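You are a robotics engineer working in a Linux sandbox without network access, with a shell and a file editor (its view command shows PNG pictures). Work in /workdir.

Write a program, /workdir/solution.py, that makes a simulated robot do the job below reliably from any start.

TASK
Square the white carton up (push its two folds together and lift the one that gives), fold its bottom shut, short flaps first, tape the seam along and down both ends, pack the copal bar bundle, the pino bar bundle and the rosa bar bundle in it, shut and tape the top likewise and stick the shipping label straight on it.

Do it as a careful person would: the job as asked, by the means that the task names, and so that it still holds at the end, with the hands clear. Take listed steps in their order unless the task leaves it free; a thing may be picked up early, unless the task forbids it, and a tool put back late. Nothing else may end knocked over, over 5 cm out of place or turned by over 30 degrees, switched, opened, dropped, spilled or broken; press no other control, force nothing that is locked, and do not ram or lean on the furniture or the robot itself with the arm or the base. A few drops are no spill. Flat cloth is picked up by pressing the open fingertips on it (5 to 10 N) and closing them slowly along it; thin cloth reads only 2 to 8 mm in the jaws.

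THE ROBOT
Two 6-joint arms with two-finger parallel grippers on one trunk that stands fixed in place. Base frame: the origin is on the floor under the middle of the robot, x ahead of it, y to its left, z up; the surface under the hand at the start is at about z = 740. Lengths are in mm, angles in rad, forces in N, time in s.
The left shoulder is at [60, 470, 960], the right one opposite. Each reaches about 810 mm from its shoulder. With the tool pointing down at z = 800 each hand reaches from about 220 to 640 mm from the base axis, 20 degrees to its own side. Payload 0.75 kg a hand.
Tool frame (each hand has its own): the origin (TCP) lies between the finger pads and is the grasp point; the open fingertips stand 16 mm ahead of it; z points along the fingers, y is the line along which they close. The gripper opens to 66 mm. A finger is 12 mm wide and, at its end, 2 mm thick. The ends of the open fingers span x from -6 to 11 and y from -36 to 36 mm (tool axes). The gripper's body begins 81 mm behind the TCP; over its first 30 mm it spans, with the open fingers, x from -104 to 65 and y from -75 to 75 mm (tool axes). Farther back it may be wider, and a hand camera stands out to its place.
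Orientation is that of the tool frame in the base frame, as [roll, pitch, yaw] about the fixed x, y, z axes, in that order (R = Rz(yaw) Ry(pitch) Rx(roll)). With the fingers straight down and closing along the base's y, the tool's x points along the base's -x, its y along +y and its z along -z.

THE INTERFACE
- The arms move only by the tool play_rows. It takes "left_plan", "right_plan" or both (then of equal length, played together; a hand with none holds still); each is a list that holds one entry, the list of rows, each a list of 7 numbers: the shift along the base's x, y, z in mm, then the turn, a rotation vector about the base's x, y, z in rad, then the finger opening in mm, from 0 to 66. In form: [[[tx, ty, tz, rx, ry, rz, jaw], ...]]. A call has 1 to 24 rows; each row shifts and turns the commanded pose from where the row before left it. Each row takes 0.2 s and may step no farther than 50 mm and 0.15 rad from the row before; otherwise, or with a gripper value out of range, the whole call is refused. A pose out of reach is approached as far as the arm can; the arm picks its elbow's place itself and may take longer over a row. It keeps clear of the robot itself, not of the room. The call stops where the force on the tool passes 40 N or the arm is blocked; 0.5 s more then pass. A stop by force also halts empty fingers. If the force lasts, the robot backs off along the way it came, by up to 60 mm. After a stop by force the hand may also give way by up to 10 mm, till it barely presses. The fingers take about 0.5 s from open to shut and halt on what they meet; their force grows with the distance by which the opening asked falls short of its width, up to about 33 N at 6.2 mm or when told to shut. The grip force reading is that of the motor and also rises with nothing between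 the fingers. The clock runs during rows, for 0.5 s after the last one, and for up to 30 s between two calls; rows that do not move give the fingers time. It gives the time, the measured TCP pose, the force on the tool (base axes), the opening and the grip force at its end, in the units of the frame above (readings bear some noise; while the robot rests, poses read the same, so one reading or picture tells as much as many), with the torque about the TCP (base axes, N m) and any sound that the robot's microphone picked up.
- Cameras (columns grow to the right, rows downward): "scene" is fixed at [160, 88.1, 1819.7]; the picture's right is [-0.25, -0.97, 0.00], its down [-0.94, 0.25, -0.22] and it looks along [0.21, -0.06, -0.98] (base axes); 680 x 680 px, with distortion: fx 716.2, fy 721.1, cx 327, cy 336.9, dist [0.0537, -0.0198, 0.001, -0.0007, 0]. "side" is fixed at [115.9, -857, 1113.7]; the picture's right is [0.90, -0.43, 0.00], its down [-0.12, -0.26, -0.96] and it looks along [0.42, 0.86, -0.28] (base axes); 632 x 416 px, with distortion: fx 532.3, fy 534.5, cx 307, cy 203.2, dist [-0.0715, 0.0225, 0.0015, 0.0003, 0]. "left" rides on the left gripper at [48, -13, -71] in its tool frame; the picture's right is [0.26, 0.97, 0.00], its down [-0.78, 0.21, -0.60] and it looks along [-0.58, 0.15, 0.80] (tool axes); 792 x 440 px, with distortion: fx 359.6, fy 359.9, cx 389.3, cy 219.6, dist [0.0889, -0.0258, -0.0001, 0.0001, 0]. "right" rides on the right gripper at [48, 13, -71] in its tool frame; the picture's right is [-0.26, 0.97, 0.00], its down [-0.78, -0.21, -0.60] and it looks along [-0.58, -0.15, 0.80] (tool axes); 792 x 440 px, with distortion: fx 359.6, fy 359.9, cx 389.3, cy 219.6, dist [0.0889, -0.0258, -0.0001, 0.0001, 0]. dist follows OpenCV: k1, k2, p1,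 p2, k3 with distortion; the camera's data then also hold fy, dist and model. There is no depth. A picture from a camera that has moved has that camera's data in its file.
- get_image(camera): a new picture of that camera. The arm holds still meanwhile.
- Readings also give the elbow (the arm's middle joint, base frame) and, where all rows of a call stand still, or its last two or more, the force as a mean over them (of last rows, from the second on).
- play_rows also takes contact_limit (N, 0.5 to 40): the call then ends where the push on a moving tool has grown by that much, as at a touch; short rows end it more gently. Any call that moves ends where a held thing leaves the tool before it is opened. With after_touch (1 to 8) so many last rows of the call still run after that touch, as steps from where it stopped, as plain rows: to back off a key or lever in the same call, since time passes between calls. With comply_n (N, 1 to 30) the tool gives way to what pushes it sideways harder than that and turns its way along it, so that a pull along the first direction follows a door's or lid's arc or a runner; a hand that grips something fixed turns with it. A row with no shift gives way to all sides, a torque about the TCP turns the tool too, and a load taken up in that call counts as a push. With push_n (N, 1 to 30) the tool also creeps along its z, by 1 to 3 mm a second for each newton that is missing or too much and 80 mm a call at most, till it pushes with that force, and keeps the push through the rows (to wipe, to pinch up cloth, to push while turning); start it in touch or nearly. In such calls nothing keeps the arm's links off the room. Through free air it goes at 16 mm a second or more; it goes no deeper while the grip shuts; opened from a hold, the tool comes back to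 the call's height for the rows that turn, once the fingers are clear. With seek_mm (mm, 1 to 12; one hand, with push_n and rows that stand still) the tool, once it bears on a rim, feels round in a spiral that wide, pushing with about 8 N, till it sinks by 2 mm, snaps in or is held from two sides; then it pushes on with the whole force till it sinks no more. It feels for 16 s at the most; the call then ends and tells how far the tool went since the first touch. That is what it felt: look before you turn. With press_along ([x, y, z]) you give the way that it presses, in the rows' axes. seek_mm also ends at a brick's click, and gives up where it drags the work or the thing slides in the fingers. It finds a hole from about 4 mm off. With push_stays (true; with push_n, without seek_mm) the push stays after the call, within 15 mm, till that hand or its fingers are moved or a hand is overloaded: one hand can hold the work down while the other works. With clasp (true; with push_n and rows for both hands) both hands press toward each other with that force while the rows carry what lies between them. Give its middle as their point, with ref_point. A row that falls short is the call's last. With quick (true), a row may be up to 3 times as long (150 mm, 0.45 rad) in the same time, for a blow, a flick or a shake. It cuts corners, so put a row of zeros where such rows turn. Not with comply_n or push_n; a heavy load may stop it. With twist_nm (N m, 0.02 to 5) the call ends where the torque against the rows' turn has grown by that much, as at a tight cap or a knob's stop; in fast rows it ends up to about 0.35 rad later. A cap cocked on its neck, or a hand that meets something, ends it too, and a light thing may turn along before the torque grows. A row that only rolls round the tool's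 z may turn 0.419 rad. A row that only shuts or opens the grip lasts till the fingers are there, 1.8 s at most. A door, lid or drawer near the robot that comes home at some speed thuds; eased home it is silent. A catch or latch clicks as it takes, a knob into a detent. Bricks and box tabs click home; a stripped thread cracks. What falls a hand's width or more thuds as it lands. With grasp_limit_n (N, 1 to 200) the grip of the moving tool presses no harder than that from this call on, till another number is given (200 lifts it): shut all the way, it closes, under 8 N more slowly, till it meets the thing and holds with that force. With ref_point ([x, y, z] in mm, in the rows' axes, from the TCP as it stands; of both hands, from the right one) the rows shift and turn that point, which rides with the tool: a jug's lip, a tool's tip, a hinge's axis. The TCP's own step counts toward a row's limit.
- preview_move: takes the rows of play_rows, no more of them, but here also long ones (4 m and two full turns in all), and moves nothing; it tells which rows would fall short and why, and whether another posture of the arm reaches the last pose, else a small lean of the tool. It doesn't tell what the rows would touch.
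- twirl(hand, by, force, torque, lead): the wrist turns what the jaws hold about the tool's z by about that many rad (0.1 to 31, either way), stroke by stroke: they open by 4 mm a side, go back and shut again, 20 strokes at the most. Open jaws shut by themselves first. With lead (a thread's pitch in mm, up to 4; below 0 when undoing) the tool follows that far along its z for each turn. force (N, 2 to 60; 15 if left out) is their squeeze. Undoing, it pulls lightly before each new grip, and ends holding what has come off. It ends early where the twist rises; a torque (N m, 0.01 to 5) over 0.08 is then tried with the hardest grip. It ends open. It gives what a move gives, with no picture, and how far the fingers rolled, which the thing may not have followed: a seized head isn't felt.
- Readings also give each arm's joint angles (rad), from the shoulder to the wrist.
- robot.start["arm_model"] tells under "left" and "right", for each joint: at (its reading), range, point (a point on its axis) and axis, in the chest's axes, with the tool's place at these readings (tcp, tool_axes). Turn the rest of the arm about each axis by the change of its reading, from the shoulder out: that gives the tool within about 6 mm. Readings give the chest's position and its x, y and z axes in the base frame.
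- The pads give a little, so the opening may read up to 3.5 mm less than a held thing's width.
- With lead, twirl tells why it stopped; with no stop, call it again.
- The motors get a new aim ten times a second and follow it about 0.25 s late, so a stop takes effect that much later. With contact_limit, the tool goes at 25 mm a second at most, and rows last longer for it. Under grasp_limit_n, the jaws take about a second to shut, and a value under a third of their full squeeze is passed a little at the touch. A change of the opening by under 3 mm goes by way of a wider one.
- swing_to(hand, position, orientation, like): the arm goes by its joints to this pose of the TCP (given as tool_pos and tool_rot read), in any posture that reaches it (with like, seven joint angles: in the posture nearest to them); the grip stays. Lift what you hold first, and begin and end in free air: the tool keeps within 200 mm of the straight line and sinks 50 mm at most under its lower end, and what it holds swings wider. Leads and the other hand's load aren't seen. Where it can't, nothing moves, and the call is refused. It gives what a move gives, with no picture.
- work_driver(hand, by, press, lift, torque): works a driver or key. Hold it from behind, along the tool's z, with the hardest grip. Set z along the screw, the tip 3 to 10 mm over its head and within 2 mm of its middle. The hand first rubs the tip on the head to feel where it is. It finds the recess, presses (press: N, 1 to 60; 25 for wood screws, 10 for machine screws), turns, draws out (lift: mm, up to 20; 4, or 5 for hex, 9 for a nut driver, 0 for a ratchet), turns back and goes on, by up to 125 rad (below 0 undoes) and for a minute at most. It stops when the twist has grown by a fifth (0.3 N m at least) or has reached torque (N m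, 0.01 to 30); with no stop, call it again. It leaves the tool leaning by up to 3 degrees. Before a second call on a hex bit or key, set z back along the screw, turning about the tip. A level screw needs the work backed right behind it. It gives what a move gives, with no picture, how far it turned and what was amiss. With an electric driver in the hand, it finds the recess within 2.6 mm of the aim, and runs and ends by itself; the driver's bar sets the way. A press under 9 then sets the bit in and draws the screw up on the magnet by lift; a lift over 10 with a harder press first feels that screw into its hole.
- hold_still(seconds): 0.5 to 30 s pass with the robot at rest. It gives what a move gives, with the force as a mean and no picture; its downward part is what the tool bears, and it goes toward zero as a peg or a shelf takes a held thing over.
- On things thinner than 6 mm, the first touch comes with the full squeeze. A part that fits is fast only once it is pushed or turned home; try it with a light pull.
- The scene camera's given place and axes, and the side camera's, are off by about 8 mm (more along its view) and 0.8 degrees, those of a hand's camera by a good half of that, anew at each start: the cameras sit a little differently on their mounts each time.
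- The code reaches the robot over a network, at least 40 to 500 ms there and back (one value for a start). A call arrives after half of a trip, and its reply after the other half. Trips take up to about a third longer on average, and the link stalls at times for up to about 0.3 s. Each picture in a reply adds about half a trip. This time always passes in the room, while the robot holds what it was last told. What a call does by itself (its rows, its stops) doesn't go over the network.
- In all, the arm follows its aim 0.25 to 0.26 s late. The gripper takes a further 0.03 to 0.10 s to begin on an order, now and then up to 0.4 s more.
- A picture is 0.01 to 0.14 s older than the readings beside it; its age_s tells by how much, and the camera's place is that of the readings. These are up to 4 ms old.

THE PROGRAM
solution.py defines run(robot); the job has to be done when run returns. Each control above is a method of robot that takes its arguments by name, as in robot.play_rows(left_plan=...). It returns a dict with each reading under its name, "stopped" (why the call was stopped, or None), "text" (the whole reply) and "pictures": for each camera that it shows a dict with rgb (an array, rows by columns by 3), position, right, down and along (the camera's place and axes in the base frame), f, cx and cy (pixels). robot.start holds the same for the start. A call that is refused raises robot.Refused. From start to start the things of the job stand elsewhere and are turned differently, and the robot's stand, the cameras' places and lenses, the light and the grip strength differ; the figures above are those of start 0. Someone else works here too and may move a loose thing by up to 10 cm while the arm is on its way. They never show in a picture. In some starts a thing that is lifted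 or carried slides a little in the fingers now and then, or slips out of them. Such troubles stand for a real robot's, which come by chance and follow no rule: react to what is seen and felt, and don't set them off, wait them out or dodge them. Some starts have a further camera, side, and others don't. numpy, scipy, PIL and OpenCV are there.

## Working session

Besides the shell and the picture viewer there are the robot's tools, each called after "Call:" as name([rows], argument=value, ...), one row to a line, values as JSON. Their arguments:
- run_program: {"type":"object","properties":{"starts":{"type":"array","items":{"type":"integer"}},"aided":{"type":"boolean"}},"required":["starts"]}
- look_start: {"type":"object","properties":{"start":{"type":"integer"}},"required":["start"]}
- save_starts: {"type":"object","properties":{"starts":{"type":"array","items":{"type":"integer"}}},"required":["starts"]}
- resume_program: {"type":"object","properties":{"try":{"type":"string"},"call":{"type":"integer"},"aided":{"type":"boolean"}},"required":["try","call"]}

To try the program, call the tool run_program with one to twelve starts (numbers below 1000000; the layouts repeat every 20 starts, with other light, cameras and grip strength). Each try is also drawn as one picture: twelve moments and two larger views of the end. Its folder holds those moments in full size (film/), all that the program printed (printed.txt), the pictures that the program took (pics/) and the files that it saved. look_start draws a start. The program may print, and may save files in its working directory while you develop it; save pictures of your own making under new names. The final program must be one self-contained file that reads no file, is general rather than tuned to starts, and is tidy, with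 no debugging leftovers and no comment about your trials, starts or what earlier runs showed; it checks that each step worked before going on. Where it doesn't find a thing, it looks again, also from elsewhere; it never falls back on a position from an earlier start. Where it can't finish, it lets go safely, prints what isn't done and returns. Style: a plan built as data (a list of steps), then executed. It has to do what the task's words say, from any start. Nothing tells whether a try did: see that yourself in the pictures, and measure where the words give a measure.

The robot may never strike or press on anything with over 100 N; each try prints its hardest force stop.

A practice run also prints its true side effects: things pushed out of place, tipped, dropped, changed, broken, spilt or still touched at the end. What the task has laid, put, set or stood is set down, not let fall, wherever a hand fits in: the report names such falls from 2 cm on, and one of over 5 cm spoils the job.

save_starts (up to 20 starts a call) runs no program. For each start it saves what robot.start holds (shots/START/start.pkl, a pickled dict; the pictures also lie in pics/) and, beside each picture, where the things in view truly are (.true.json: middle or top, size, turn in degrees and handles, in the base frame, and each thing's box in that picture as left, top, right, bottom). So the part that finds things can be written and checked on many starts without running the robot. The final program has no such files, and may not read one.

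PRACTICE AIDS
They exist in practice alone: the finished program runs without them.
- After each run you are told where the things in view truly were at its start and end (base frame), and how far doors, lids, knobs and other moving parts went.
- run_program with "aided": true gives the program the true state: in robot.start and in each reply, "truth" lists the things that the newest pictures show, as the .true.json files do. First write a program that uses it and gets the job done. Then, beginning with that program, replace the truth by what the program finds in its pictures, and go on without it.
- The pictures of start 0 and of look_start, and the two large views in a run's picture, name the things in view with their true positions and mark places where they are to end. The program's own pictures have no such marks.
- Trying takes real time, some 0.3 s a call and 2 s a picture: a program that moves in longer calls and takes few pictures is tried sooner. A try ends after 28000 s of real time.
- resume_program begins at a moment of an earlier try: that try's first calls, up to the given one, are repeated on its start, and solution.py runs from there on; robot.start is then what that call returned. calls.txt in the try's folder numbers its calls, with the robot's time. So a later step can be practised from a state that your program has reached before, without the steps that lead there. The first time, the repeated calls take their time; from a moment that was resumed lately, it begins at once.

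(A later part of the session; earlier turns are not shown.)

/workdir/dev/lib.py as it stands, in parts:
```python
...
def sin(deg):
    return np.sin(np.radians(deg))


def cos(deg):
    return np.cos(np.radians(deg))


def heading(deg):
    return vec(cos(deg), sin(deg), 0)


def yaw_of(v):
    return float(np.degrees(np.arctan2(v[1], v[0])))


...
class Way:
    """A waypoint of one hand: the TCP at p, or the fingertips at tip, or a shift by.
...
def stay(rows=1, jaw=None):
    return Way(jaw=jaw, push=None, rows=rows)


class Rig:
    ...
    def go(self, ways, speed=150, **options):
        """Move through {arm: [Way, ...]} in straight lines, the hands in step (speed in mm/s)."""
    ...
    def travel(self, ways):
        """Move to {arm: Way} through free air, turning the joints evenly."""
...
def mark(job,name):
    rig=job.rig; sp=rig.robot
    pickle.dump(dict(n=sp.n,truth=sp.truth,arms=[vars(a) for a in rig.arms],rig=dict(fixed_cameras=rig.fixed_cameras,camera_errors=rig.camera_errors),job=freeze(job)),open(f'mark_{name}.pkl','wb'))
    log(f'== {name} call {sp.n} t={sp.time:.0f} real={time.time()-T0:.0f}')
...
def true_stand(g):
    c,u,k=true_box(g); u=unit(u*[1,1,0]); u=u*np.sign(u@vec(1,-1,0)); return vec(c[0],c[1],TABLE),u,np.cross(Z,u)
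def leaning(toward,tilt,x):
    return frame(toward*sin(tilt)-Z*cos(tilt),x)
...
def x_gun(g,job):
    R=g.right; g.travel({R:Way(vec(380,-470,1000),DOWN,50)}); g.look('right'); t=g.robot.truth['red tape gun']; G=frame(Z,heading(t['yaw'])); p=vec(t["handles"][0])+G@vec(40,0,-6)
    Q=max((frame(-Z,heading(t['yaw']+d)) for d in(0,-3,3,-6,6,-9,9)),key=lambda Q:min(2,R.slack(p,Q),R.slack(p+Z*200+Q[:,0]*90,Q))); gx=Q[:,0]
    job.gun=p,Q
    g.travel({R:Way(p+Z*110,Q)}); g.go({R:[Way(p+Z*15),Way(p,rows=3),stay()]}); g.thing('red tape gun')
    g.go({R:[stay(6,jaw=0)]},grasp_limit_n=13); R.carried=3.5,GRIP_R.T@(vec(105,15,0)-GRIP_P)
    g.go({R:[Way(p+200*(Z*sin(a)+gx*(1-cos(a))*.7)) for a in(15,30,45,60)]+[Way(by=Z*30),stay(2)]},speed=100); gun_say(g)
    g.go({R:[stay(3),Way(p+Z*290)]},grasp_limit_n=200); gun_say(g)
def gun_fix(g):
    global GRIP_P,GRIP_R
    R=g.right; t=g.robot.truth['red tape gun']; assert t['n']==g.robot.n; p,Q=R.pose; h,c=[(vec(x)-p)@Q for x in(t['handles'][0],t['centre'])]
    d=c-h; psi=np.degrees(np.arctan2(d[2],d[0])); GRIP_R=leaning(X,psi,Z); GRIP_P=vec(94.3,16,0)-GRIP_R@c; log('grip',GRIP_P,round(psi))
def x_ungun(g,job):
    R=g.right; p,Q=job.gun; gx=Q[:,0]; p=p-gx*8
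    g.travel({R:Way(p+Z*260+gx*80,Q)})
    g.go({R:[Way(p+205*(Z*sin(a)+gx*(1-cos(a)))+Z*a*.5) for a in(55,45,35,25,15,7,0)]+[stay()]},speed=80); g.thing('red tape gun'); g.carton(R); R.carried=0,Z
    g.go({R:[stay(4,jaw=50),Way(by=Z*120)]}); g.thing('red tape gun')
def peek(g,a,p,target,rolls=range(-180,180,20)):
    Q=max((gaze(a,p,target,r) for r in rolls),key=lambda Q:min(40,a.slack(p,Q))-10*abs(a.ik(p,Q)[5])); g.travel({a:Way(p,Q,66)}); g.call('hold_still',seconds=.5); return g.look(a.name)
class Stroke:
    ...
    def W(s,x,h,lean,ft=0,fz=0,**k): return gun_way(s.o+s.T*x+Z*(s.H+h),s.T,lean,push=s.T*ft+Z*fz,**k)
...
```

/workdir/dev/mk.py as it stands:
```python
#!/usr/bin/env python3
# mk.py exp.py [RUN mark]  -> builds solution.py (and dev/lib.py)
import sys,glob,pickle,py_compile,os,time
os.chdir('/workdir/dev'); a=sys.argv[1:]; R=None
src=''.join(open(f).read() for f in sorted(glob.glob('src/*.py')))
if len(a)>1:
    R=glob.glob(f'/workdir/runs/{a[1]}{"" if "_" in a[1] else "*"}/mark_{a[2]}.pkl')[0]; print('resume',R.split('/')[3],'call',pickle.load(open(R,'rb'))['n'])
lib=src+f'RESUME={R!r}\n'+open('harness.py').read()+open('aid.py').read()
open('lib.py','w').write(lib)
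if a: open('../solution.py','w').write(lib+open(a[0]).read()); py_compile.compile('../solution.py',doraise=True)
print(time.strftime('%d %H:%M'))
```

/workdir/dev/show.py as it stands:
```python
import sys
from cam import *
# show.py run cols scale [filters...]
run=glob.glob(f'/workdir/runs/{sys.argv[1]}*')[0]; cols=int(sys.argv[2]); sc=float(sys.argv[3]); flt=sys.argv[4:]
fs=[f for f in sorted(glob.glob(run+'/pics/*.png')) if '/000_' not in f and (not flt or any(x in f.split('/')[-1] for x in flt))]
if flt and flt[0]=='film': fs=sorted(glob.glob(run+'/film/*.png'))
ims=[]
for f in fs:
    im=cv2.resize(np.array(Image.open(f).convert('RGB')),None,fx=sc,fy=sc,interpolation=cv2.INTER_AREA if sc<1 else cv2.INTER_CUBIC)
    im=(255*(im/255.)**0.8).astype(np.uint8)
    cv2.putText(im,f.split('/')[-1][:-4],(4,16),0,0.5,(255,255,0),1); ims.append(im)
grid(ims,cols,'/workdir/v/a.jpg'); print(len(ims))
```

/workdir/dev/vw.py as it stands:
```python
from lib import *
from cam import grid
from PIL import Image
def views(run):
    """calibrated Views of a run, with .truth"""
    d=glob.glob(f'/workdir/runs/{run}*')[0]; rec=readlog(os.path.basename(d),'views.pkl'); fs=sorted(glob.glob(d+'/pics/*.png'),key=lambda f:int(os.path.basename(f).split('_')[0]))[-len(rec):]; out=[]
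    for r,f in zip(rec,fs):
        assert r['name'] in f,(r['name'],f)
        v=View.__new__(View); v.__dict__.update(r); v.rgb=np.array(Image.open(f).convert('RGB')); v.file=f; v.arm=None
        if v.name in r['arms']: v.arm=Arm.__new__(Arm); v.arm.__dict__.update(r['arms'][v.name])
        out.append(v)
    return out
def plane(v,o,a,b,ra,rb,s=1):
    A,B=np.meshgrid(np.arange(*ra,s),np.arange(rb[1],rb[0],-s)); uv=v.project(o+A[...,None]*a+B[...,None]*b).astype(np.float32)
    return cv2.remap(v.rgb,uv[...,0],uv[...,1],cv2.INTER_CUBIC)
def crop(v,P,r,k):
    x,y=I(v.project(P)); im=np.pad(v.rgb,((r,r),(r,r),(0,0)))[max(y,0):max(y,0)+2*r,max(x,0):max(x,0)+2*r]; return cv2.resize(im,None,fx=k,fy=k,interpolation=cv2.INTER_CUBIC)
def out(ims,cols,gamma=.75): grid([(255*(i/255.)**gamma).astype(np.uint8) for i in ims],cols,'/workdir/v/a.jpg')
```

```bash
cd /workdir/dev; ./o 040; python3 show.py 040 2 .8 left right
```

```text
00:38
--- 040_start4
 red tape gun {'centre': [476.5,-477.0,769.0],'yaw': -3.0,'tilt': 0,'foot_top_z': [740.0,798.0],'handles': [[381.5,-488.0,769.0]]} 
 gun [array([5,-1,0]),array([98,16,-2])] w 21.9
 gun [array([4,-2,0]),array([98,16,-2])] w 21.7
grip [24.9 -4.3 -12.9] 54
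#154 [-138 -48 -3 0 0] roller[-137 -1 -52] true[-139 -2 -53] w21.7 F[-1 0 -3] box[0 38]
start wall hard
#155 [-112 -48 -3 6 0] roller[-116 -2 -50] true[-121 -2 -51] w21.7 F[-6 4 -2] box[0 38]
#156 [-112 -30 -3 6 2] roller[-116 -1 -28] true[-122 -1 -29] w21.7 F[-4 1 -7] box[0 38]
#157 [-112 -10 -3 6 2] roller[-115 0 -9] true[-122 -1 -11] w21.7 F[-3 1 -7] box[1 37]
#158 [-150 -10 -3 0 0] roller[-148 0 -12] true[-153 0 -14] w21.7 F[4 -3 -6] box[1 38]
#159 [-150 80 3 0 0] roller[-149 -1 78] true[-156 -1 76] w21.7 F[2 -4 -7] box[1 38]
start wall leaning
#160 [-134 -48 -26 0 0] roller[-135 -1 -51] true[-138 -1 -54] w21.7 F[6 -5 -6] box[1 -25]
#161 [-117 -48 -26 4 0] roller[-118 2 -48] true[-121 2 -50] w21.7 F[-8 7 -2] box[1 -25]
#162 [-117 -30 -26 4 2] roller[-118 -1 -32] true[-124 -2 -36] w21.7 F[2 -6 -7] box[1 -25]
#163 [-117 -10 -26 4 2] roller[-118 1 -16] true[-122 1 -19] w21.7 F[2 -5 -7] box[1 -25]
#164 [-136 -10 -24 0 0] roller[-136 -2 -13] true[-141 -3 -16] w21.7 F[5 -6 -8] box[1 -25]
#165 [-150 60 3 0 0] roller[-148 -1 58] true[-151 -1 57] w21.7 F[-3 6 0] box[1 -25]
 heard rip
#166 [-50 11 -12 3 -6] roller[-45 2 12] true[-47 0 12] w21.7 F[-4 3 4] box[1 0]
 heard rip,rip
#168 [20 11 -12 3 -6] roller[27 0 12] true[24 -2 11] w21.7 F[-1 4 4] box[2 1]
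tilt on top
#169 [20 11 -22 0 -3] roller[25 1 12] true[25 -2 11] w21.7 F[2 -3 -4] box[2 1]
#170 [20 11 -32 0 -3] roller[23 0 12] true[22 -2 12] w21.7 F[3 -4 -2] box[2 1]
#171 [60 60 0 0 0] roller[61 1 59] true[60 -1 58] w21.7 F[0 0 -6] box[2 1]
end wall down
 heard snap
#172 [135 -14 58 0 0] roller[137 0 -19] true[135 -3 -22] w21.7 F[0 1 -2] box[2 1]
#173 [118 -14 58 -4 0] roller[123 2 -15] true[123 -1 -20] w21.7 F[8 3 -3] box[2 1]
 heard rip,rip
#174 [118 -30 58 -4 -2] roller[122 1 -35] true[121 -2 -40] w21.7 F[6 1 -2] box[2 1]
#175 [118 -50 58 -4 -2] roller[122 1 -56] true[122 -3 -62] w21.7 F[5 0 -1] box[2 1]
#176 [112 -50 58 -7 0] roller[117 1 -53] true[122 -1 -64] w22.1 F[10 3 -3] box[2 1]
#177 [112 -25 58 -7 0] roller[113 0 -32] true[122 -1 -47] w22.7 F[3 0 -7] box[2 1]
 heard snap
#178 [140 60 30 0 0] roller[143 0 60] true[157 -3 52] w22.7 F[1 0 -6] box[2 1]
 red tape gun {'centre': [474.5,-482.0,770.0],'yaw': -12.0,'tilt': 1,'foot_top_z': [738.0,802.0],'handles': [[379.5,-479.0,771.0]]} 
#182 r[404 -482 748] e[1 2 1] F[0 0 2] box[374 -138 854] y144 k-90 wall 89 bot(91 89 90 90) top(- 0 0 -)
 red tape gun {'centre': [474.5,-482.0,769.0],'yaw': -13.0,'tilt': 0,'foot_top_z': [740.0,798.0],'handles': [[379.5,-478.0,769.0]]} 
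5
```

View /workdir/v/a.jpg

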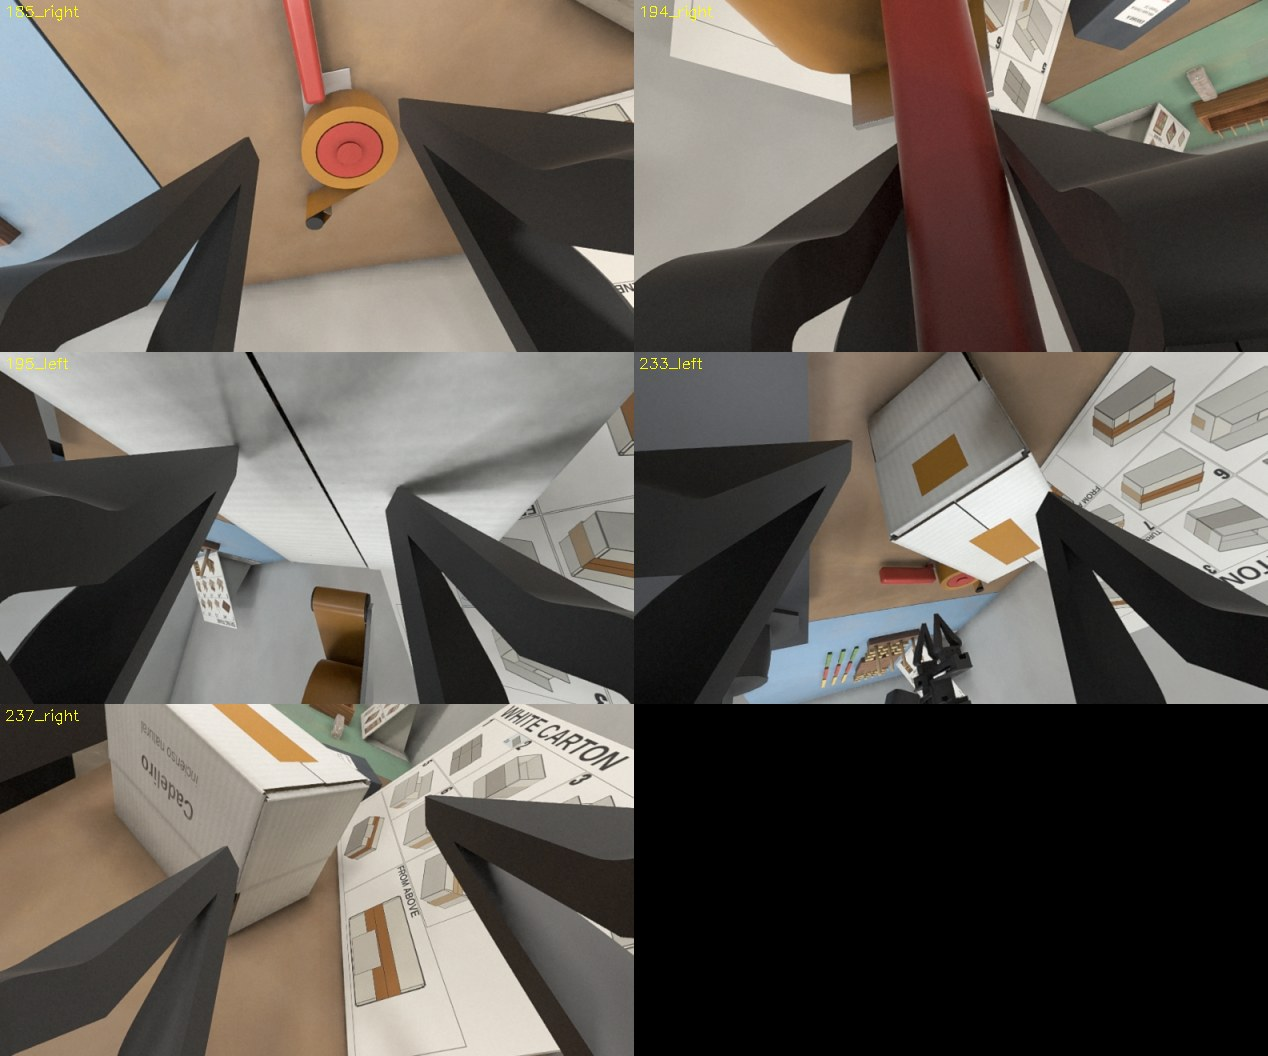

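```bash
cd /workdir/dev; cat > e41.py <<'E'
def experiment(job,g,L,R):
    x_gun(g,job); o,u,n=true_stand(g); T=-u; do=Stroke(g,o,T,163)
    g.travel({R:do.W(-150,30,5)}); g.go({R:[stay(2)],L:[Way(push=-Z*22)]}); gun_fix(g)
    C=lambda sg,a,l,r,f:(sg*(102+(6.6+r)*sin(a)),-6.6+(6.6+r)*cos(a),l,-sg*f*sin(a),-f*cos(a))
    do((-134,-48,-32),speed=100); do((-111,-48,-32,6),speed=20); do((-111,-30,-32,6,2),speed=20); do((-111,-10,-32,6,2),speed=20)
    for a in(60,30,0): do(C(-1,a,-28,10-a/12,6),speed=20)
    do((-50,11,-12,3,-6))
    P=o+n*54+T*20+Z*168; Q=leaning(heading(yaw_of(u)-60),48,-Z); do.o=o
    g.go({L:[Way(by=Z*25),Way(tip=P+Z*25,R=Q,jaw=0),Way(tip=P+Z*2),Way(tip=P,push=-Z*18,rows=2)]},speed=90)
    do((20,11,-12,0,-6),(90,11,45,0,-6))
    for a in(0,20,40,60,80,90): do(C(1,a,50,11,5),speed=20)
    do((119,-20,50,-4,-2),speed=20); do((118,-45,50,-4,-2),speed=20)
    for k in[(108.6+max(12,30*cos(30+l))-1,-42,l,-3) for l in(35,20)]+[(150,-40,20),(170,0,10),(185,60,5)]:
        if do(k): break
    do((170,-30,5),(170,50,5),speed=100)
    g.go({L:[Way(by=Z*30),Way(by=Z*60+Y*100)]}); x_ungun(g,job); mark(job,'back')
    o,u,n=true_stand(g)
    peek(g,L,o-u*220+n*30+Z*250,o-u*108+Z*130)
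    peek(g,R,o+u*190-n*130+Z*200,o+u*108+Z*130)
E
./mk.py e41.py 031 long; ST=375,-140,-37 python3 dry.py 4 | grep -i "slack\|time\|err" | cut -c1-150
```

```text
resume 031_start4 call 142
23 00:39
time 109
```

Call:
resume_program(try="031_start4", call=142, aided=true)

```text
start 4: the program ran to its end; ended at 320 s after 19 calls; force stops 0; side effects: order carton is still touched; order carton right is still touched; order carton back is still touched; order gun is still touched; picture: runs/041_start4/film.png
truly, at the start (base frame, mm): white carton middle [377.0, -93.0, 742.0], turned -88.0 degrees; copal bar bundle middle [352.0, 61.0, 753.0], turned -81.0 degrees; white carton inside top [335.0, -95.0, 808.0], turned -88.0 degrees; pino bar bundle middle [299.0, 151.0, 753.0], turned -110.0 degrees; rosa bar bundle middle [296.0, 290.0, 753.0], turned 119.0 degrees; shipping label middle [471.0, 183.0, 815.0], turned -72.0 degrees; label feeder middle [507.0, 195.0, 777.0], turned -72.0 degrees; white carton left bottom flap middle [298.0, -56.0, 748.0], turned to 0.0 degrees (shut 90.0, open 0.0); white carton front bottom flap middle [296.0, -96.0, 742.0], turned to 0.0 degrees (shut 90.0, open 0.0); white carton left wall middle [376.0, -53.0, 748.0], turned to 2.0 degrees (shut 90.0, open 0.0); white carton left top flap middle [453.0, -50.0, 748.0], turned to 0.0 degrees (shut 90.0, open 0.0); white carton back bottom flap middle [302.0, -226.0, 750.0], turned to 0.0 degrees (shut 90.0, open 0.0); white carton front top flap middle [459.0, -90.0, 742.0], turned to 0.0 degrees (shut 90.0, open 0.0); white carton back wall middle [383.0, -223.0, 750.0], turned to 178.0 degrees (shut 90.0, open 0.0); white carton right bottom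 flap middle [307.0, -266.0, 744.0], turned to -0.0 degrees (shut 90.0, open 0.0); white carton right wall middle [384.0, -263.0, 744.0], turned to 2.0 degrees (shut 90.0, open 0.0)
truly, at the end (base frame, mm): white carton middle [325.0, -17.0, 889.0], turned 139.0 degrees; copal bar bundle middle [352.0, 61.0, 753.0], turned -81.0 degrees; pino bar bundle middle [299.0, 151.0, 753.0], turned -110.0 degrees; rosa bar bundle middle [296.0, 290.0, 753.0], turned 119.0 degrees; shipping label middle [471.0, 183.0, 815.0], turned -72.0 degrees; white carton front top flap middle [350.0, -47.0, 818.0], turned to -0.2 degrees (shut 90.0, open 0.0); white carton left wall middle [353.0, -129.0, 946.0], turned to 92.8 degrees (shut 90.0, open 0.0); white carton left top flap middle [377.0, -157.0, 878.0], turned to 0.0 degrees (shut 90.0, open 0.0); red tape gun middle [275.0, -67.0, 1087.0], turned -44.0 degrees; white carton left bottom flap middle [316.0, -95.0, 968.0], turned to 91.2 degrees (shut 90.0, open 0.0); white carton front bottom flap middle [285.0, -11.0, 950.0], turned to 52.4 degrees (shut 90.0, open 0.0); white carton back bottom flap middle [235.0, -74.0, 958.0], turned to 52.9 degrees (shut 90.0, open 0.0); white carton back wall middle [239.0, -119.0, 900.0], turned to 87.2 degrees (shut 90.0, open 0.0); white carton back top flap middle [265.0, -148.0, 829.0], turned to 1.0 degrees (shut 90.0, open 0.0); white carton right bottom flap middle [220.0, -8.0, 898.0], turned to 88.6 degrees (shut 90.0, open 0.0); white carton right wall middle [210.0, -7.0, 843.0], turned to 92.8 degrees (shut 90.0, open 0.0)
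truly, parts that move: white carton left bottom flap turns from 90 (shut) to 0 (open) degrees: 0 at the start, 0 to 91.6 on the way, 91.2 at the end; white carton front bottom flap turns from 90 (shut) to 0 (open) degrees: 0 at the start, 0 to 90.4 on the way, 52.4 at the end; white carton left wall turns from 90 (shut) to 0 (open) degrees: 2 at the start, 2 to 92.8 on the way, 92.8 at the end; white carton left top flap turns from 90 (shut) to 0 (open) degrees: 0 at the start, 0 to 0 on the way, 0 at the end; white carton back bottom flap turns from 90 (shut) to 0 (open) degrees: 0 at the start, 0 to 90.4 on the way, 52.9 at the end; white carton front top flap turns from 90 (shut) to 0 (open) degrees: 0 at the start, -2.7 to 0 on the way, -0.2 at the end; white carton back wall turns from 90 (shut) to 0 (open) degrees: 178 at the start, 87.2 to 178 on the way, 87.2 at the end; white carton right bottom flap turns from 90 (shut) to 0 (open) degrees: -0 at the start, -0 to 90 on the way, 88.6 at the end
```

```bash
cd /workdir/dev; ./o 041; python3 show.py 041 3 .8 left right
```

```text
00:41
--- 041_start4
 red tape gun {'centre': [476.5,-477.0,769.0],'yaw': -3.0,'tilt': 0,'foot_top_z': [740.0,798.0],'handles': [[381.5,-488.0,769.0]]} 
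 gun [array([6,-1,0]),array([99,16,0])] w 21.9
 gun [array([5,-2,0]),array([99,16,-1])] w 21.7
grip [24.8 -4.2 -13.7] 53
#152 [-134 -48 -32 0 0] roller[-133 1 -50] true[-136 -1 -51] w21.7 F[6 -4 -5] box[0 0]
#153 [-111 -48 -32 6 0] roller[-115 1 -49] true[-122 0 -55] w21.8 F[-11 5 -4] box[1 -1]
 heard rip
#154 [-111 -30 -32 6 2] roller[-114 1 -28] true[-122 1 -35] w21.9 F[-4 1 -6] box[1 -1]
 heard rip
#155 [-111 -10 -32 6 2] roller[-114 1 -14] true[-122 1 -21] w21.9 F[2 -4 -7] box[1 -1]
#156 [-112 -1 -28 5 -3] roller[-113 -2 -7] true[-122 -2 -13] w21.9 F[-8 5 -2] box[1 -1]
#157 [-109 6 -28 3 -5] roller[-113 -4 -5] true[-123 -4 -12] w21.9 F[-4 2 -5] box[1 -1]
 heard rip
#158 [-102 10 -28 0 -6] roller[-113 -6 -5] true[-122 -5 -11] w21.9 F[-10 5 -2] box[1 -1]
#159 [-50 11 -12 3 -6] roller[-83 -10 -5] true[-118 -15 -14] w24.4 F[-11 5 -3] box[5 -6]
 heard snap
#161 320s | l [395 -73 878] e[4 11 -29] r[3 1 0] F[-2 2 0] w0 | r [249 -7 1091] e[27 -9 15] r[-7 -5 2] F[4 -4 1] w26 {'stopped': 'stopped in row 22 (right hand): the arm was blocked; the commanded pose is now the measure
EXC Trouble('a move was cut short (stopped in row 22 (right hand): the arm was blocked; the commanded pose is now the measured one)') ['experiment:do((20,11,-12,0,-6),(90,11,45,0,-6))','__call__:g.go({R:ws+[stay()]},spee
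#161 320s FAIL | l [395 -73 878] e[0 0 0] r[0 0 0] F[-2 2 0] w0 | r [249 -7 1091] e[0 0 0] r[0 0 0] F[4 -4 1] w26
#161 box[292 -72 895] y140 k-61 wall 93 bot(91 88 52 52) top(0 - 0 1)
1
```

View /workdir/v/a.jpg

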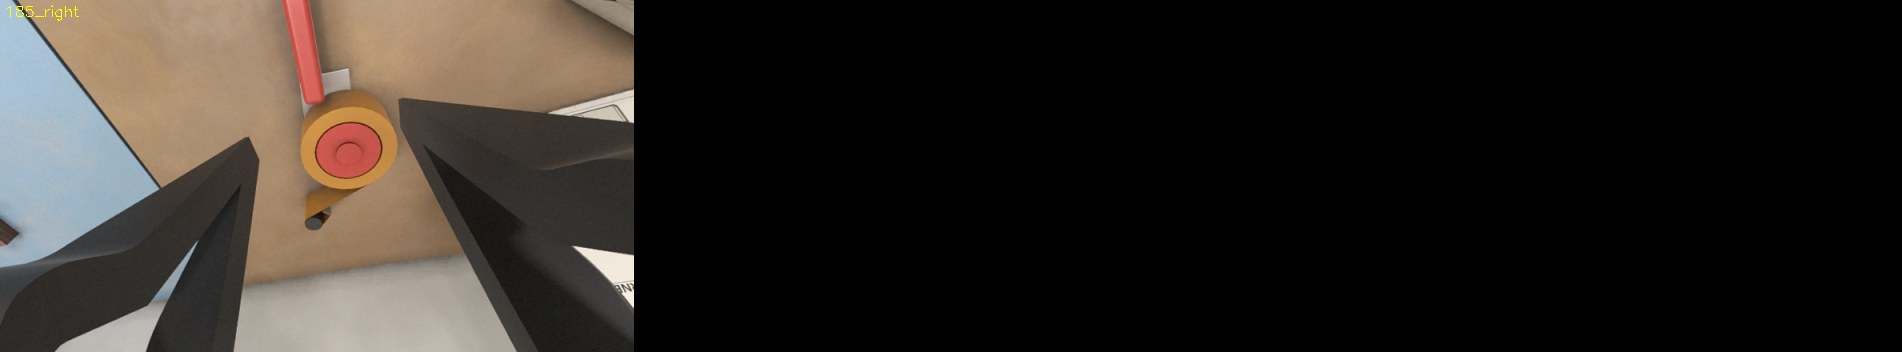

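```bash
cd /workdir/dev; python3 - <<'E'
s=open('e41.py').read()
a=s.index("    do((-134,-48,-32)"); b=s.index("    P=o+n*54")
s=s[:a]+'''    do((-134,-44,-30),speed=100,say=False); do((-111,-44,-30,6),(-111,-10,-30,6,3),speed=25)
    for k in((-109,6,-30,6,3),(-106,13,-28,4,2),(-101,15,-26,2,0),(-98,11,-24,1,-6)): do(k,speed=20)
    do((-50,11,-12,3,-6)); assert R.width<22.6
'''+s[b:]
open('e42.py','w').write(s)
E
./mk.py e42.py 031 long
```

```text
resume 031_start4 call 142
23 00:42
```

Call:
resume_program(try="031_start4", call=142, aided=true)

```text
start 4: the program ran to its end; ended at 375 s after 43 calls; force stops 0; side effects: none; picture: runs/042_start4/film.png
truly, at the start (base frame, mm): white carton middle [377.0, -93.0, 742.0], turned -88.0 degrees; copal bar bundle middle [352.0, 61.0, 753.0], turned -81.0 degrees; white carton inside top [335.0, -95.0, 808.0], turned -88.0 degrees; pino bar bundle middle [299.0, 151.0, 753.0], turned -110.0 degrees; rosa bar bundle middle [296.0, 290.0, 753.0], turned 119.0 degrees; shipping label middle [471.0, 183.0, 815.0], turned -72.0 degrees; label feeder middle [507.0, 195.0, 777.0], turned -72.0 degrees; white carton left bottom flap middle [298.0, -56.0, 748.0], turned to 0.0 degrees (shut 90.0, open 0.0); white carton front bottom flap middle [296.0, -96.0, 742.0], turned to 0.0 degrees (shut 90.0, open 0.0); white carton left wall middle [376.0, -53.0, 748.0], turned to 2.0 degrees (shut 90.0, open 0.0); white carton left top flap middle [453.0, -50.0, 748.0], turned to 0.0 degrees (shut 90.0, open 0.0); white carton back bottom flap middle [302.0, -226.0, 750.0], turned to 0.0 degrees (shut 90.0, open 0.0); white carton front top flap middle [459.0, -90.0, 742.0], turned to 0.0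 degrees (shut 90.0, open 0.0); white carton back wall middle [383.0, -223.0, 750.0], turned to 178.0 degrees (shut 90.0, open 0.0); white carton right bottom flap middle [307.0, -266.0, 744.0], turned to -0.0 degrees (shut 90.0, open 0.0); white carton right wall middle [384.0, -263.0, 744.0], turned to 2.0 degrees (shut 90.0, open 0.0)
truly, at the end (base frame, mm): white carton middle [403.0, -80.0, 854.0], turned 144.0 degrees; copal bar bundle middle [352.0, 61.0, 753.0], turned -81.0 degrees; white carton inside top [364.0, -134.0, 896.0], turned 144.0 degrees; pino bar bundle middle [299.0, 151.0, 753.0], turned -110.0 degrees; rosa bar bundle middle [296.0, 290.0, 753.0], turned 119.0 degrees; shipping label middle [471.0, 183.0, 815.0], turned -72.0 degrees; white carton right bottom flap middle [304.0, -91.0, 898.0], turned to 90.0 degrees (shut 90.0, open 0.0); white carton left wall middle [449.0, -197.0, 854.0], turned to 89.5 degrees (shut 90.0, open 0.0); white carton left bottom flap middle [423.0, -177.0, 897.0], turned to 91.5 degrees (shut 90.0, open 0.0); white carton right wall middle [277.0, -71.0, 854.0], turned to 89.5 degrees (shut 90.0, open 0.0); red tape gun middle [465.0, -480.0, 769.0], turned -12.0 degrees; white carton back bottom flap middle [343.0, -161.0, 902.0], turned to 90.4 degrees (shut 90.0, open 0.0); white carton back wall middle [323.0, -188.0, 854.0], turned to 90.5 degrees (shut 90.0, open 0.0); white carton left top flap middle [449.0, -197.0, 777.0], turned to 0.0 degrees (shut 90.0, open 0.0); white carton front bottom flap middle [383.0, -107.0, 902.0], turned to 90.3 degrees (shut 90.0, open 0.0); white carton right top flap middle [277.0, -71.0, 777.0], turned to -0.0 degrees (shut 90.0, open 0.0)
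truly, parts that move: white carton left bottom flap turns from 90 (shut) to 0 (open) degrees: 0 at the start, 0 to 91.6 on the way, 91.5 at the end; white carton front bottom flap turns from 90 (shut) to 0 (open) degrees: 0 at the start, 0 to 90.4 on the way, 90.3 at the end; white carton left wall turns from 90 (shut) to 0 (open) degrees: 2 at the start, 2 to 89.5 on the way, 89.5 at the end; white carton left top flap turns from 90 (shut) to 0 (open) degrees: 0 at the start, 0 to 0 on the way, 0 at the end; white carton back bottom flap turns from 90 (shut) to 0 (open) degrees: 0 at the start, 0 to 90.4 on the way, 90.4 at the end; white carton front top flap turns from 90 (shut) to 0 (open) degrees: 0 at the start, -1.7 to 0 on the way, -1 at the end; white carton back wall turns from 90 (shut) to 0 (open) degrees: 178 at the start, 90.5 to 178 on the way, 90.5 at the end; white carton right bottom flap turns from 90 (shut) to 0 (open) degrees: -0 at the start, -0 to 90.1 on the way, 90 at the end
```

```bash
cd /workdir/dev; ./o 042; python3 -c "
from vw import *
out([v.rgb for v in views('042')[-2:]],2)"
```

```text
00:45
--- 042_start4
 red tape gun {'centre': [476.5,-477.0,769.0],'yaw': -3.0,'tilt': 0,'foot_top_z': [740.0,798.0],'handles': [[381.5,-488.0,769.0]]} 
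 gun [array([4,-1,0]),array([98,17,-2])] w 21.9
 gun [array([4,-2,0]),array([97,16,-2])] w 21.7
grip [25.2 -4.3 -13.2] 54
 heard rip,rip
#153 [-111 -10 -30 6 3] roller[-114 1 -13] true[-123 1 -20] w21.9 F[2 -5 -5] box[0 0]
#154 [-109 6 -30 6 3] roller[-113 2 2] true[-121 3 -4] w21.9 F[1 -5 -7] box[1 0]
#155 [-106 13 -28 4 2] roller[-99 2 18] true[-107 3 13] w22.0 F[-5 5 -2] box[1 0]
#156 [-101 15 -26 2 0] roller[-99 0 16] true[-109 1 10] w21.9 F[-6 5 0] box[1 0]
 heard rip
#157 [-98 11 -24 1 -6] roller[-104 0 13] true[-108 2 10] w21.7 F[-8 4 7] box[1 0]
 heard rip
#158 [-50 11 -12 3 -6] roller[-43 2 12] true[-45 0 11] w21.7 F[-4 4 4] box[1 0]
 heard rip,rip,rip
#160 [90 11 45 0 -6] roller[86 2 14] true[81 -1 13] w21.7 F[-2 -3 0] box[2 1]
 heard rip
#161 [102 11 50 0 -5] roller[99 0 14] true[93 -3 14] w21.7 F[-3 -4 0] box[2 1]
#162 [108 10 50 -2 -5] roller[101 1 14] true[97 -2 12] w21.7 F[-4 -4 -1] box[2 1]
#163 [113 7 50 -3 -4] roller[104 2 13] true[98 -1 14] w21.7 F[-3 -3 0] box[2 1]
#164 [117 2 50 -4 -3] roller[106 3 12] true[99 -1 14] w21.7 F[-2 -1 2] box[2 1]
#165 [119 -4 50 -5 -1] roller[107 5 10] true[99 1 13] w21.8 F[1 -1 6] box[2 1]
#166 [120 -7 50 -5 0] roller[107 6 9] true[98 2 13] w21.9 F[1 1 6] box[2 1]
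#167 [119 -20 50 -4 -2] roller[105 7 -1] true[88 1 14] w23.0 F[3 0 8] box[2 1]
 heard rip
#168 [118 -45 50 -4 -2] roller[98 12 -13] true[72 2 16] w24.9 F[1 1 12] box[2 0]
#169 [120 -42 35 -3 0] roller[101 11 -10] true[65 0 13] w25.7 F[3 4 11] box[2 0]
#170 [127 -42 20 -3 0] roller[104 17 -2] true[61 4 13] w26.0 F[2 4 18] box[1 0]
#171 [150 -40 20 0 0] roller[120 16 -8] true[71 -1 13] w27.4 F[-4 -1 15] box[2 0]
 heard snap
#172 [170 0 10 0 0] roller[173 0 -1] true[185 -26 0] w21.9 F[1 1 -6] box[2 0]
#173 [170 50 5 0 0] roller[170 -1 49] true[181 -26 50] w21.9 F[-2 -5 -7] box[2 0]
 red tape gun {'centre': [476.5,-482.0,771.0],'yaw': -12.0,'tilt': 3,'foot_top_z': [737.0,805.0],'handles': [[381.5,-479.0,773.0]]} 
#177 r[404 -482 748] e[1 2 1] F[1 0 2] box[374 -138 854] y144 k-90 wall 90 bot(91 90 90 90) top(- 0 -1 -)
 red tape gun {'centre': [475.5,-484.0,769.0],'yaw': -12.0,'tilt': 0,'foot_top_z': [740.0,798.0],'handles': [[380.5,-480.0,769.0]]} 
== back call 178 t=357 real=130
```

View /workdir/v/a.jpg

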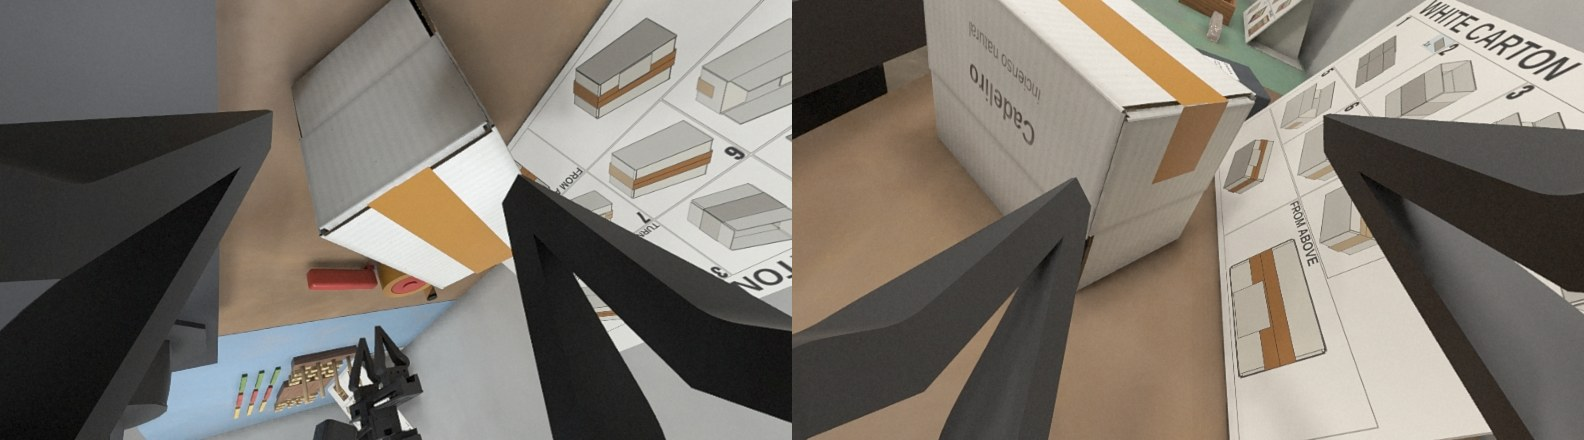

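```bash
cd /workdir/dev; python3 - <<'E'
s=open('e42.py').read()
a=s.index("    do((20,11,-12,0,-6)"); b=s.index("    for k in[(108.6")
s=s[:a]+'''    do((20,11,-12,2,-6),(90,11,30,2,-6))
    for k in((112,10,45,2,-4),(122,6,50,1,-4),(128,-3,52,0,-2),(127,-13,54),(118,-14,54,-4),(118,-42,54,-4,-2)): do(k,speed=25)
'''+s[b:]
s=s.replace("for k in((-109,6,-30,6,3),(-106,13,-28,4,2),(-101,15,-26,2,0),(-98,11,-24,1,-6)): do(k,speed=20)","do((-109,8,-30,6,3),(-105,15,-28,4,2),(-96,15,-26,3,0),(-90,11,-24,3,-6),speed=25)").replace("for l in(35,20)","for l in(44,35,26,17)")
open('e43.py','w').write(s)
E
./mk.py e43.py 031 long
```

```text
resume 031_start4 call 142
23 00:45
```

Call:
resume_program(try="031_start4", call=142, aided=true)

```text
start 4: the program ran to its end; ended at 366 s after 36 calls; force stops 0; side effects: none; picture: runs/043_start4/film.png
truly, at the start (base frame, mm): white carton middle [377.0, -93.0, 742.0], turned -88.0 degrees; copal bar bundle middle [352.0, 61.0, 753.0], turned -81.0 degrees; white carton inside top [335.0, -95.0, 808.0], turned -88.0 degrees; pino bar bundle middle [299.0, 151.0, 753.0], turned -110.0 degrees; rosa bar bundle middle [296.0, 290.0, 753.0], turned 119.0 degrees; shipping label middle [471.0, 183.0, 815.0], turned -72.0 degrees; label feeder middle [507.0, 195.0, 777.0], turned -72.0 degrees; white carton left bottom flap middle [298.0, -56.0, 748.0], turned to 0.0 degrees (shut 90.0, open 0.0); white carton front bottom flap middle [296.0, -96.0, 742.0], turned to 0.0 degrees (shut 90.0, open 0.0); white carton left wall middle [376.0, -53.0, 748.0], turned to 2.0 degrees (shut 90.0, open 0.0); white carton left top flap middle [453.0, -50.0, 748.0], turned to 0.0 degrees (shut 90.0, open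 0.0); white carton back bottom flap middle [302.0, -226.0, 750.0], turned to 0.0 degrees (shut 90.0, open 0.0); white carton front top flap middle [459.0, -90.0, 742.0], turned to 0.0 degrees (shut 90.0, open 0.0); white carton back wall middle [383.0, -223.0, 750.0], turned to 178.0 degrees (shut 90.0, open 0.0); white carton right bottom flap middle [307.0, -266.0, 744.0], turned to -0.0 degrees (shut 90.0, open 0.0); white carton right wall middle [384.0, -263.0, 744.0], turned to 2.0 degrees (shut 90.0, open 0.0)
truly, at the end (base frame, mm): white carton middle [403.0, -80.0, 854.0], turned 144.0 degrees; copal bar bundle middle [352.0, 61.0, 753.0], turned -81.0 degrees; white carton inside top [364.0, -134.0, 896.0], turned 144.0 degrees; pino bar bundle middle [299.0, 151.0, 753.0], turned -110.0 degrees; rosa bar bundle middle [296.0, 290.0, 753.0], turned 119.0 degrees; shipping label middle [471.0, 183.0, 815.0], turned -72.0 degrees; white carton right bottom flap middle [304.0, -90.0, 898.0], turned to 90.0 degrees (shut 90.0, open 0.0); white carton left wall middle [449.0, -197.0, 854.0], turned to 89.5 degrees (shut 90.0, open 0.0); white carton left bottom flap middle [423.0, -177.0, 897.0], turned to 91.6 degrees (shut 90.0, open 0.0); white carton right wall middle [277.0, -71.0, 854.0], turned to 89.5 degrees (shut 90.0, open 0.0); red tape gun middle [464.0, -479.0, 769.0], turned -13.0 degrees; white carton back bottom flap middle [343.0, -161.0, 902.0], turned to 90.2 degrees (shut 90.0, open 0.0); white carton back wall middle [323.0, -187.0, 854.0], turned to 90.5 degrees (shut 90.0, open 0.0); white carton left top flap middle [449.0, -197.0, 777.0], turned to 0.0 degrees (shut 90.0, open 0.0); white carton front bottom flap middle [384.0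, -107.0, 902.0], turned to 90.3 degrees (shut 90.0, open 0.0); white carton right top flap middle [277.0, -71.0, 777.0], turned to -0.0 degrees (shut 90.0, open 0.0)
truly, parts that move: white carton left bottom flap turns from 90 (shut) to 0 (open) degrees: 0 at the start, 0 to 91.6 on the way, 91.6 at the end; white carton front bottom flap turns from 90 (shut) to 0 (open) degrees: 0 at the start, 0 to 90.4 on the way, 90.3 at the end; white carton left wall turns from 90 (shut) to 0 (open) degrees: 2 at the start, 2 to 89.5 on the way, 89.5 at the end; white carton left top flap turns from 90 (shut) to 0 (open) degrees: 0 at the start, 0 to 0 on the way, 0 at the end; white carton back bottom flap turns from 90 (shut) to 0 (open) degrees: 0 at the start, 0 to 90.4 on the way, 90.2 at the end; white carton front top flap turns from 90 (shut) to 0 (open) degrees: 0 at the start, -1.7 to 0 on the way, -0.6 at the end; white carton back wall turns from 90 (shut) to 0 (open) degrees: 178 at the start, 90.5 to 178 on the way, 90.5 at the end; white carton right bottom flap turns from 90 (shut) to 0 (open) degrees: -0 at the start, -0 to 90 on the way, 90 at the end
```

```bash
cd /workdir/dev; ./o 043; python3 -c "
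from vw import *
out([v.rgb for v in views('043')[-2:]],2)"
```

```text
00:47
--- 043_start4
 red tape gun {'centre': [476.5,-477.0,769.0],'yaw': -3.0,'tilt': 0,'foot_top_z': [740.0,798.0],'handles': [[381.5,-488.0,769.0]]} 
 gun [array([6,-2,0]),array([99,17,-1])] w 21.9
 gun [array([5,-2,0]),array([98,16,0])] w 21.7
grip [24.4 -3.9 -14. ] 53
 heard rip,rip
#153 [-111 -10 -30 6 3] roller[-114 1 -12] true[-121 3 -19] w21.8 F[-2 -2 -3] box[1 0]
 heard rip
#154 [-90 11 -24 3 -6] roller[-91 2 14] true[-96 1 12] w21.7 F[-9 5 5] box[1 0]
 heard rip
#155 [-50 11 -12 3 -6] roller[-43 2 13] true[-46 -1 11] w21.7 F[-2 4 4] box[1 0]
 heard rip,rip,rip
#157 [90 11 30 2 -6] roller[88 2 15] true[83 0 13] w21.7 F[-3 -4 0] box[2 1]
 heard rip
#158 [112 10 45 2 -4] roller[119 2 8] true[114 0 7] w21.7 F[-1 -3 -2] box[2 1]
#159 [122 6 50 1 -4] roller[127 -3 -2] true[122 -7 -3] w21.7 F[-4 -3 -5] box[2 1]
#160 [128 -3 52 0 -2] roller[132 -1 -9] true[128 -3 -11] w21.7 F[-4 -4 -5] box[2 1]
#161 [127 -13 54 0 0] roller[130 0 -17] true[125 -4 -18] w21.7 F[0 1 -3] box[2 1]
#162 [118 -14 54 -4 0] roller[123 1 -16] true[123 -3 -21] w21.7 F[7 3 -4] box[2 1]
#163 [118 -42 54 -4 -2] roller[123 1 -48] true[123 -3 -53] w21.7 F[5 1 -1] box[2 1]
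#164 [120 -42 44 -3 0] roller[122 0 -45] true[122 -5 -50] w21.7 F[5 3 -5] box[2 1]
 heard snap
#165 [120 -42 35 -3 0] roller[124 0 -45] true[125 -5 -49] w21.7 F[5 3 -4] box[2 1]
#166 [170 50 5 0 0] roller[171 0 47] true[173 -4 45] w21.7 F[-2 -4 -7] box[2 1]
 red tape gun {'centre': [474.5,-482.0,770.0],'yaw': -12.0,'tilt': 1,'foot_top_z': [739.0,801.0],'handles': [[379.5,-479.0,771.0]]} 
#170 r[404 -483 747] e[1 2 0] F[0 -2 2] box[374 -138 854] y144 k-90 wall 90 bot(91 90 90 90) top(- 0 0 -)
 red tape gun {'centre': [474.5,-483.0,769.0],'yaw': -13.0,'tilt': 0,'foot_top_z': [740.0,798.0],'handles': [[379.5,-479.0,769.0]]} 
== back call 171 t=348 real=104
```

View /workdir/v/a.jpg

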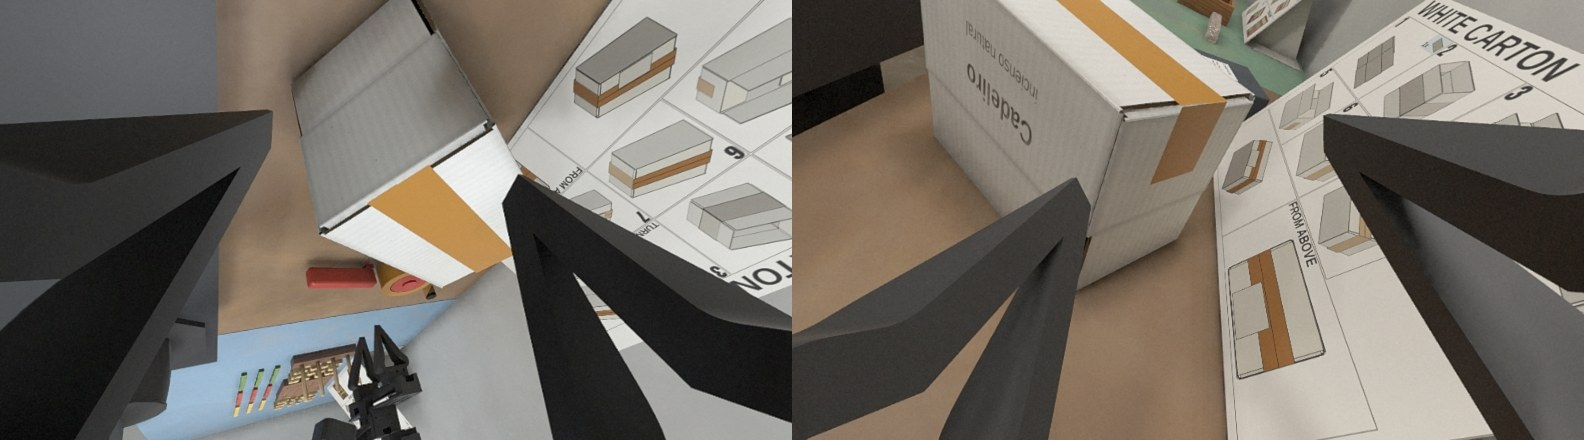

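```bash
cd /workdir/dev; cat > e44.py <<'E'
def experiment(job,g,L,R):
    x_gun(g,job); o,u,n=true_stand(g); T=-u; do=Stroke(g,o,T,163)
    g.travel({R:do.W(-150,30,5)}); g.go({R:[stay(2)],L:[Way(push=-Z*22)]}); gun_fix(g)
    do((-134,-44,-18),speed=100,say=False); do((-107,-44,-18,7),(-107,-10,-18,7,3),speed=25)
    do((-106,8,-18,6,3),(-103,15,-18,4,2),(-96,15,-18,3,0),(-90,11,-18,3,-6),speed=25)
    do((-50,11,-12,3,-6)); assert R.width<22.6
    P=o+n*54+T*20+Z*168; Q=leaning(heading(yaw_of(u)-60),48,-Z); do.o=o
    g.go({L:[Way(by=Z*25),Way(tip=P+Z*25,R=Q,jaw=0),Way(tip=P+Z*2),Way(tip=P,push=-Z*20,rows=2)]},speed=90)
    do((20,11,-12,2,-6),(90,11,30,2,-6))
    do((112,10,45,2,-4),(122,6,50,1,-4),(125,-3,52,0,-2),speed=25)
    for k in((113,-9,54,-7),(113,-25,54,-7,-2),(113,-42,54,-7,-2),(116,-42,66,-4),(116,-12,66,-4),(113,-12,66,-7),(113,-45,66,-7,-2)):
        do(k,speed=25)
        if k[1]==-42 and k[2]==54 and ('rip' in str(g.reply.get('heard')) or last): break
        last='rip' in str(g.reply.get('heard'))
    for k in[(108.6+max(12,30*cos(30+l))-1,-42,l,-3) for l in(35,26,17)]+[(150,-40,20),(170,0,10),(185,60,5)]:
        if do(k): break
    do((170,-30,5),(170,50,5),speed=100)
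    g.go({L:[Way(by=Z*30),Way(by=Z*60+Y*100)]}); x_ungun(g,job); mark(job,'back')
    o,u,n=true_stand(g)
    peek(g,L,o-u*220+n*30+Z*250,o-u*108+Z*130)
    peek(g,R,o+u*190-n*130+Z*200,o+u*108+Z*130)
E
./mk.py e44.py 031 long; ST=375,-140,-37 python3 dry.py 4 2>&1| grep -i "slack\|time\|err" | cut -c1-150
```

```text
resume 031_start4 call 142
23 00:48
time 109
```

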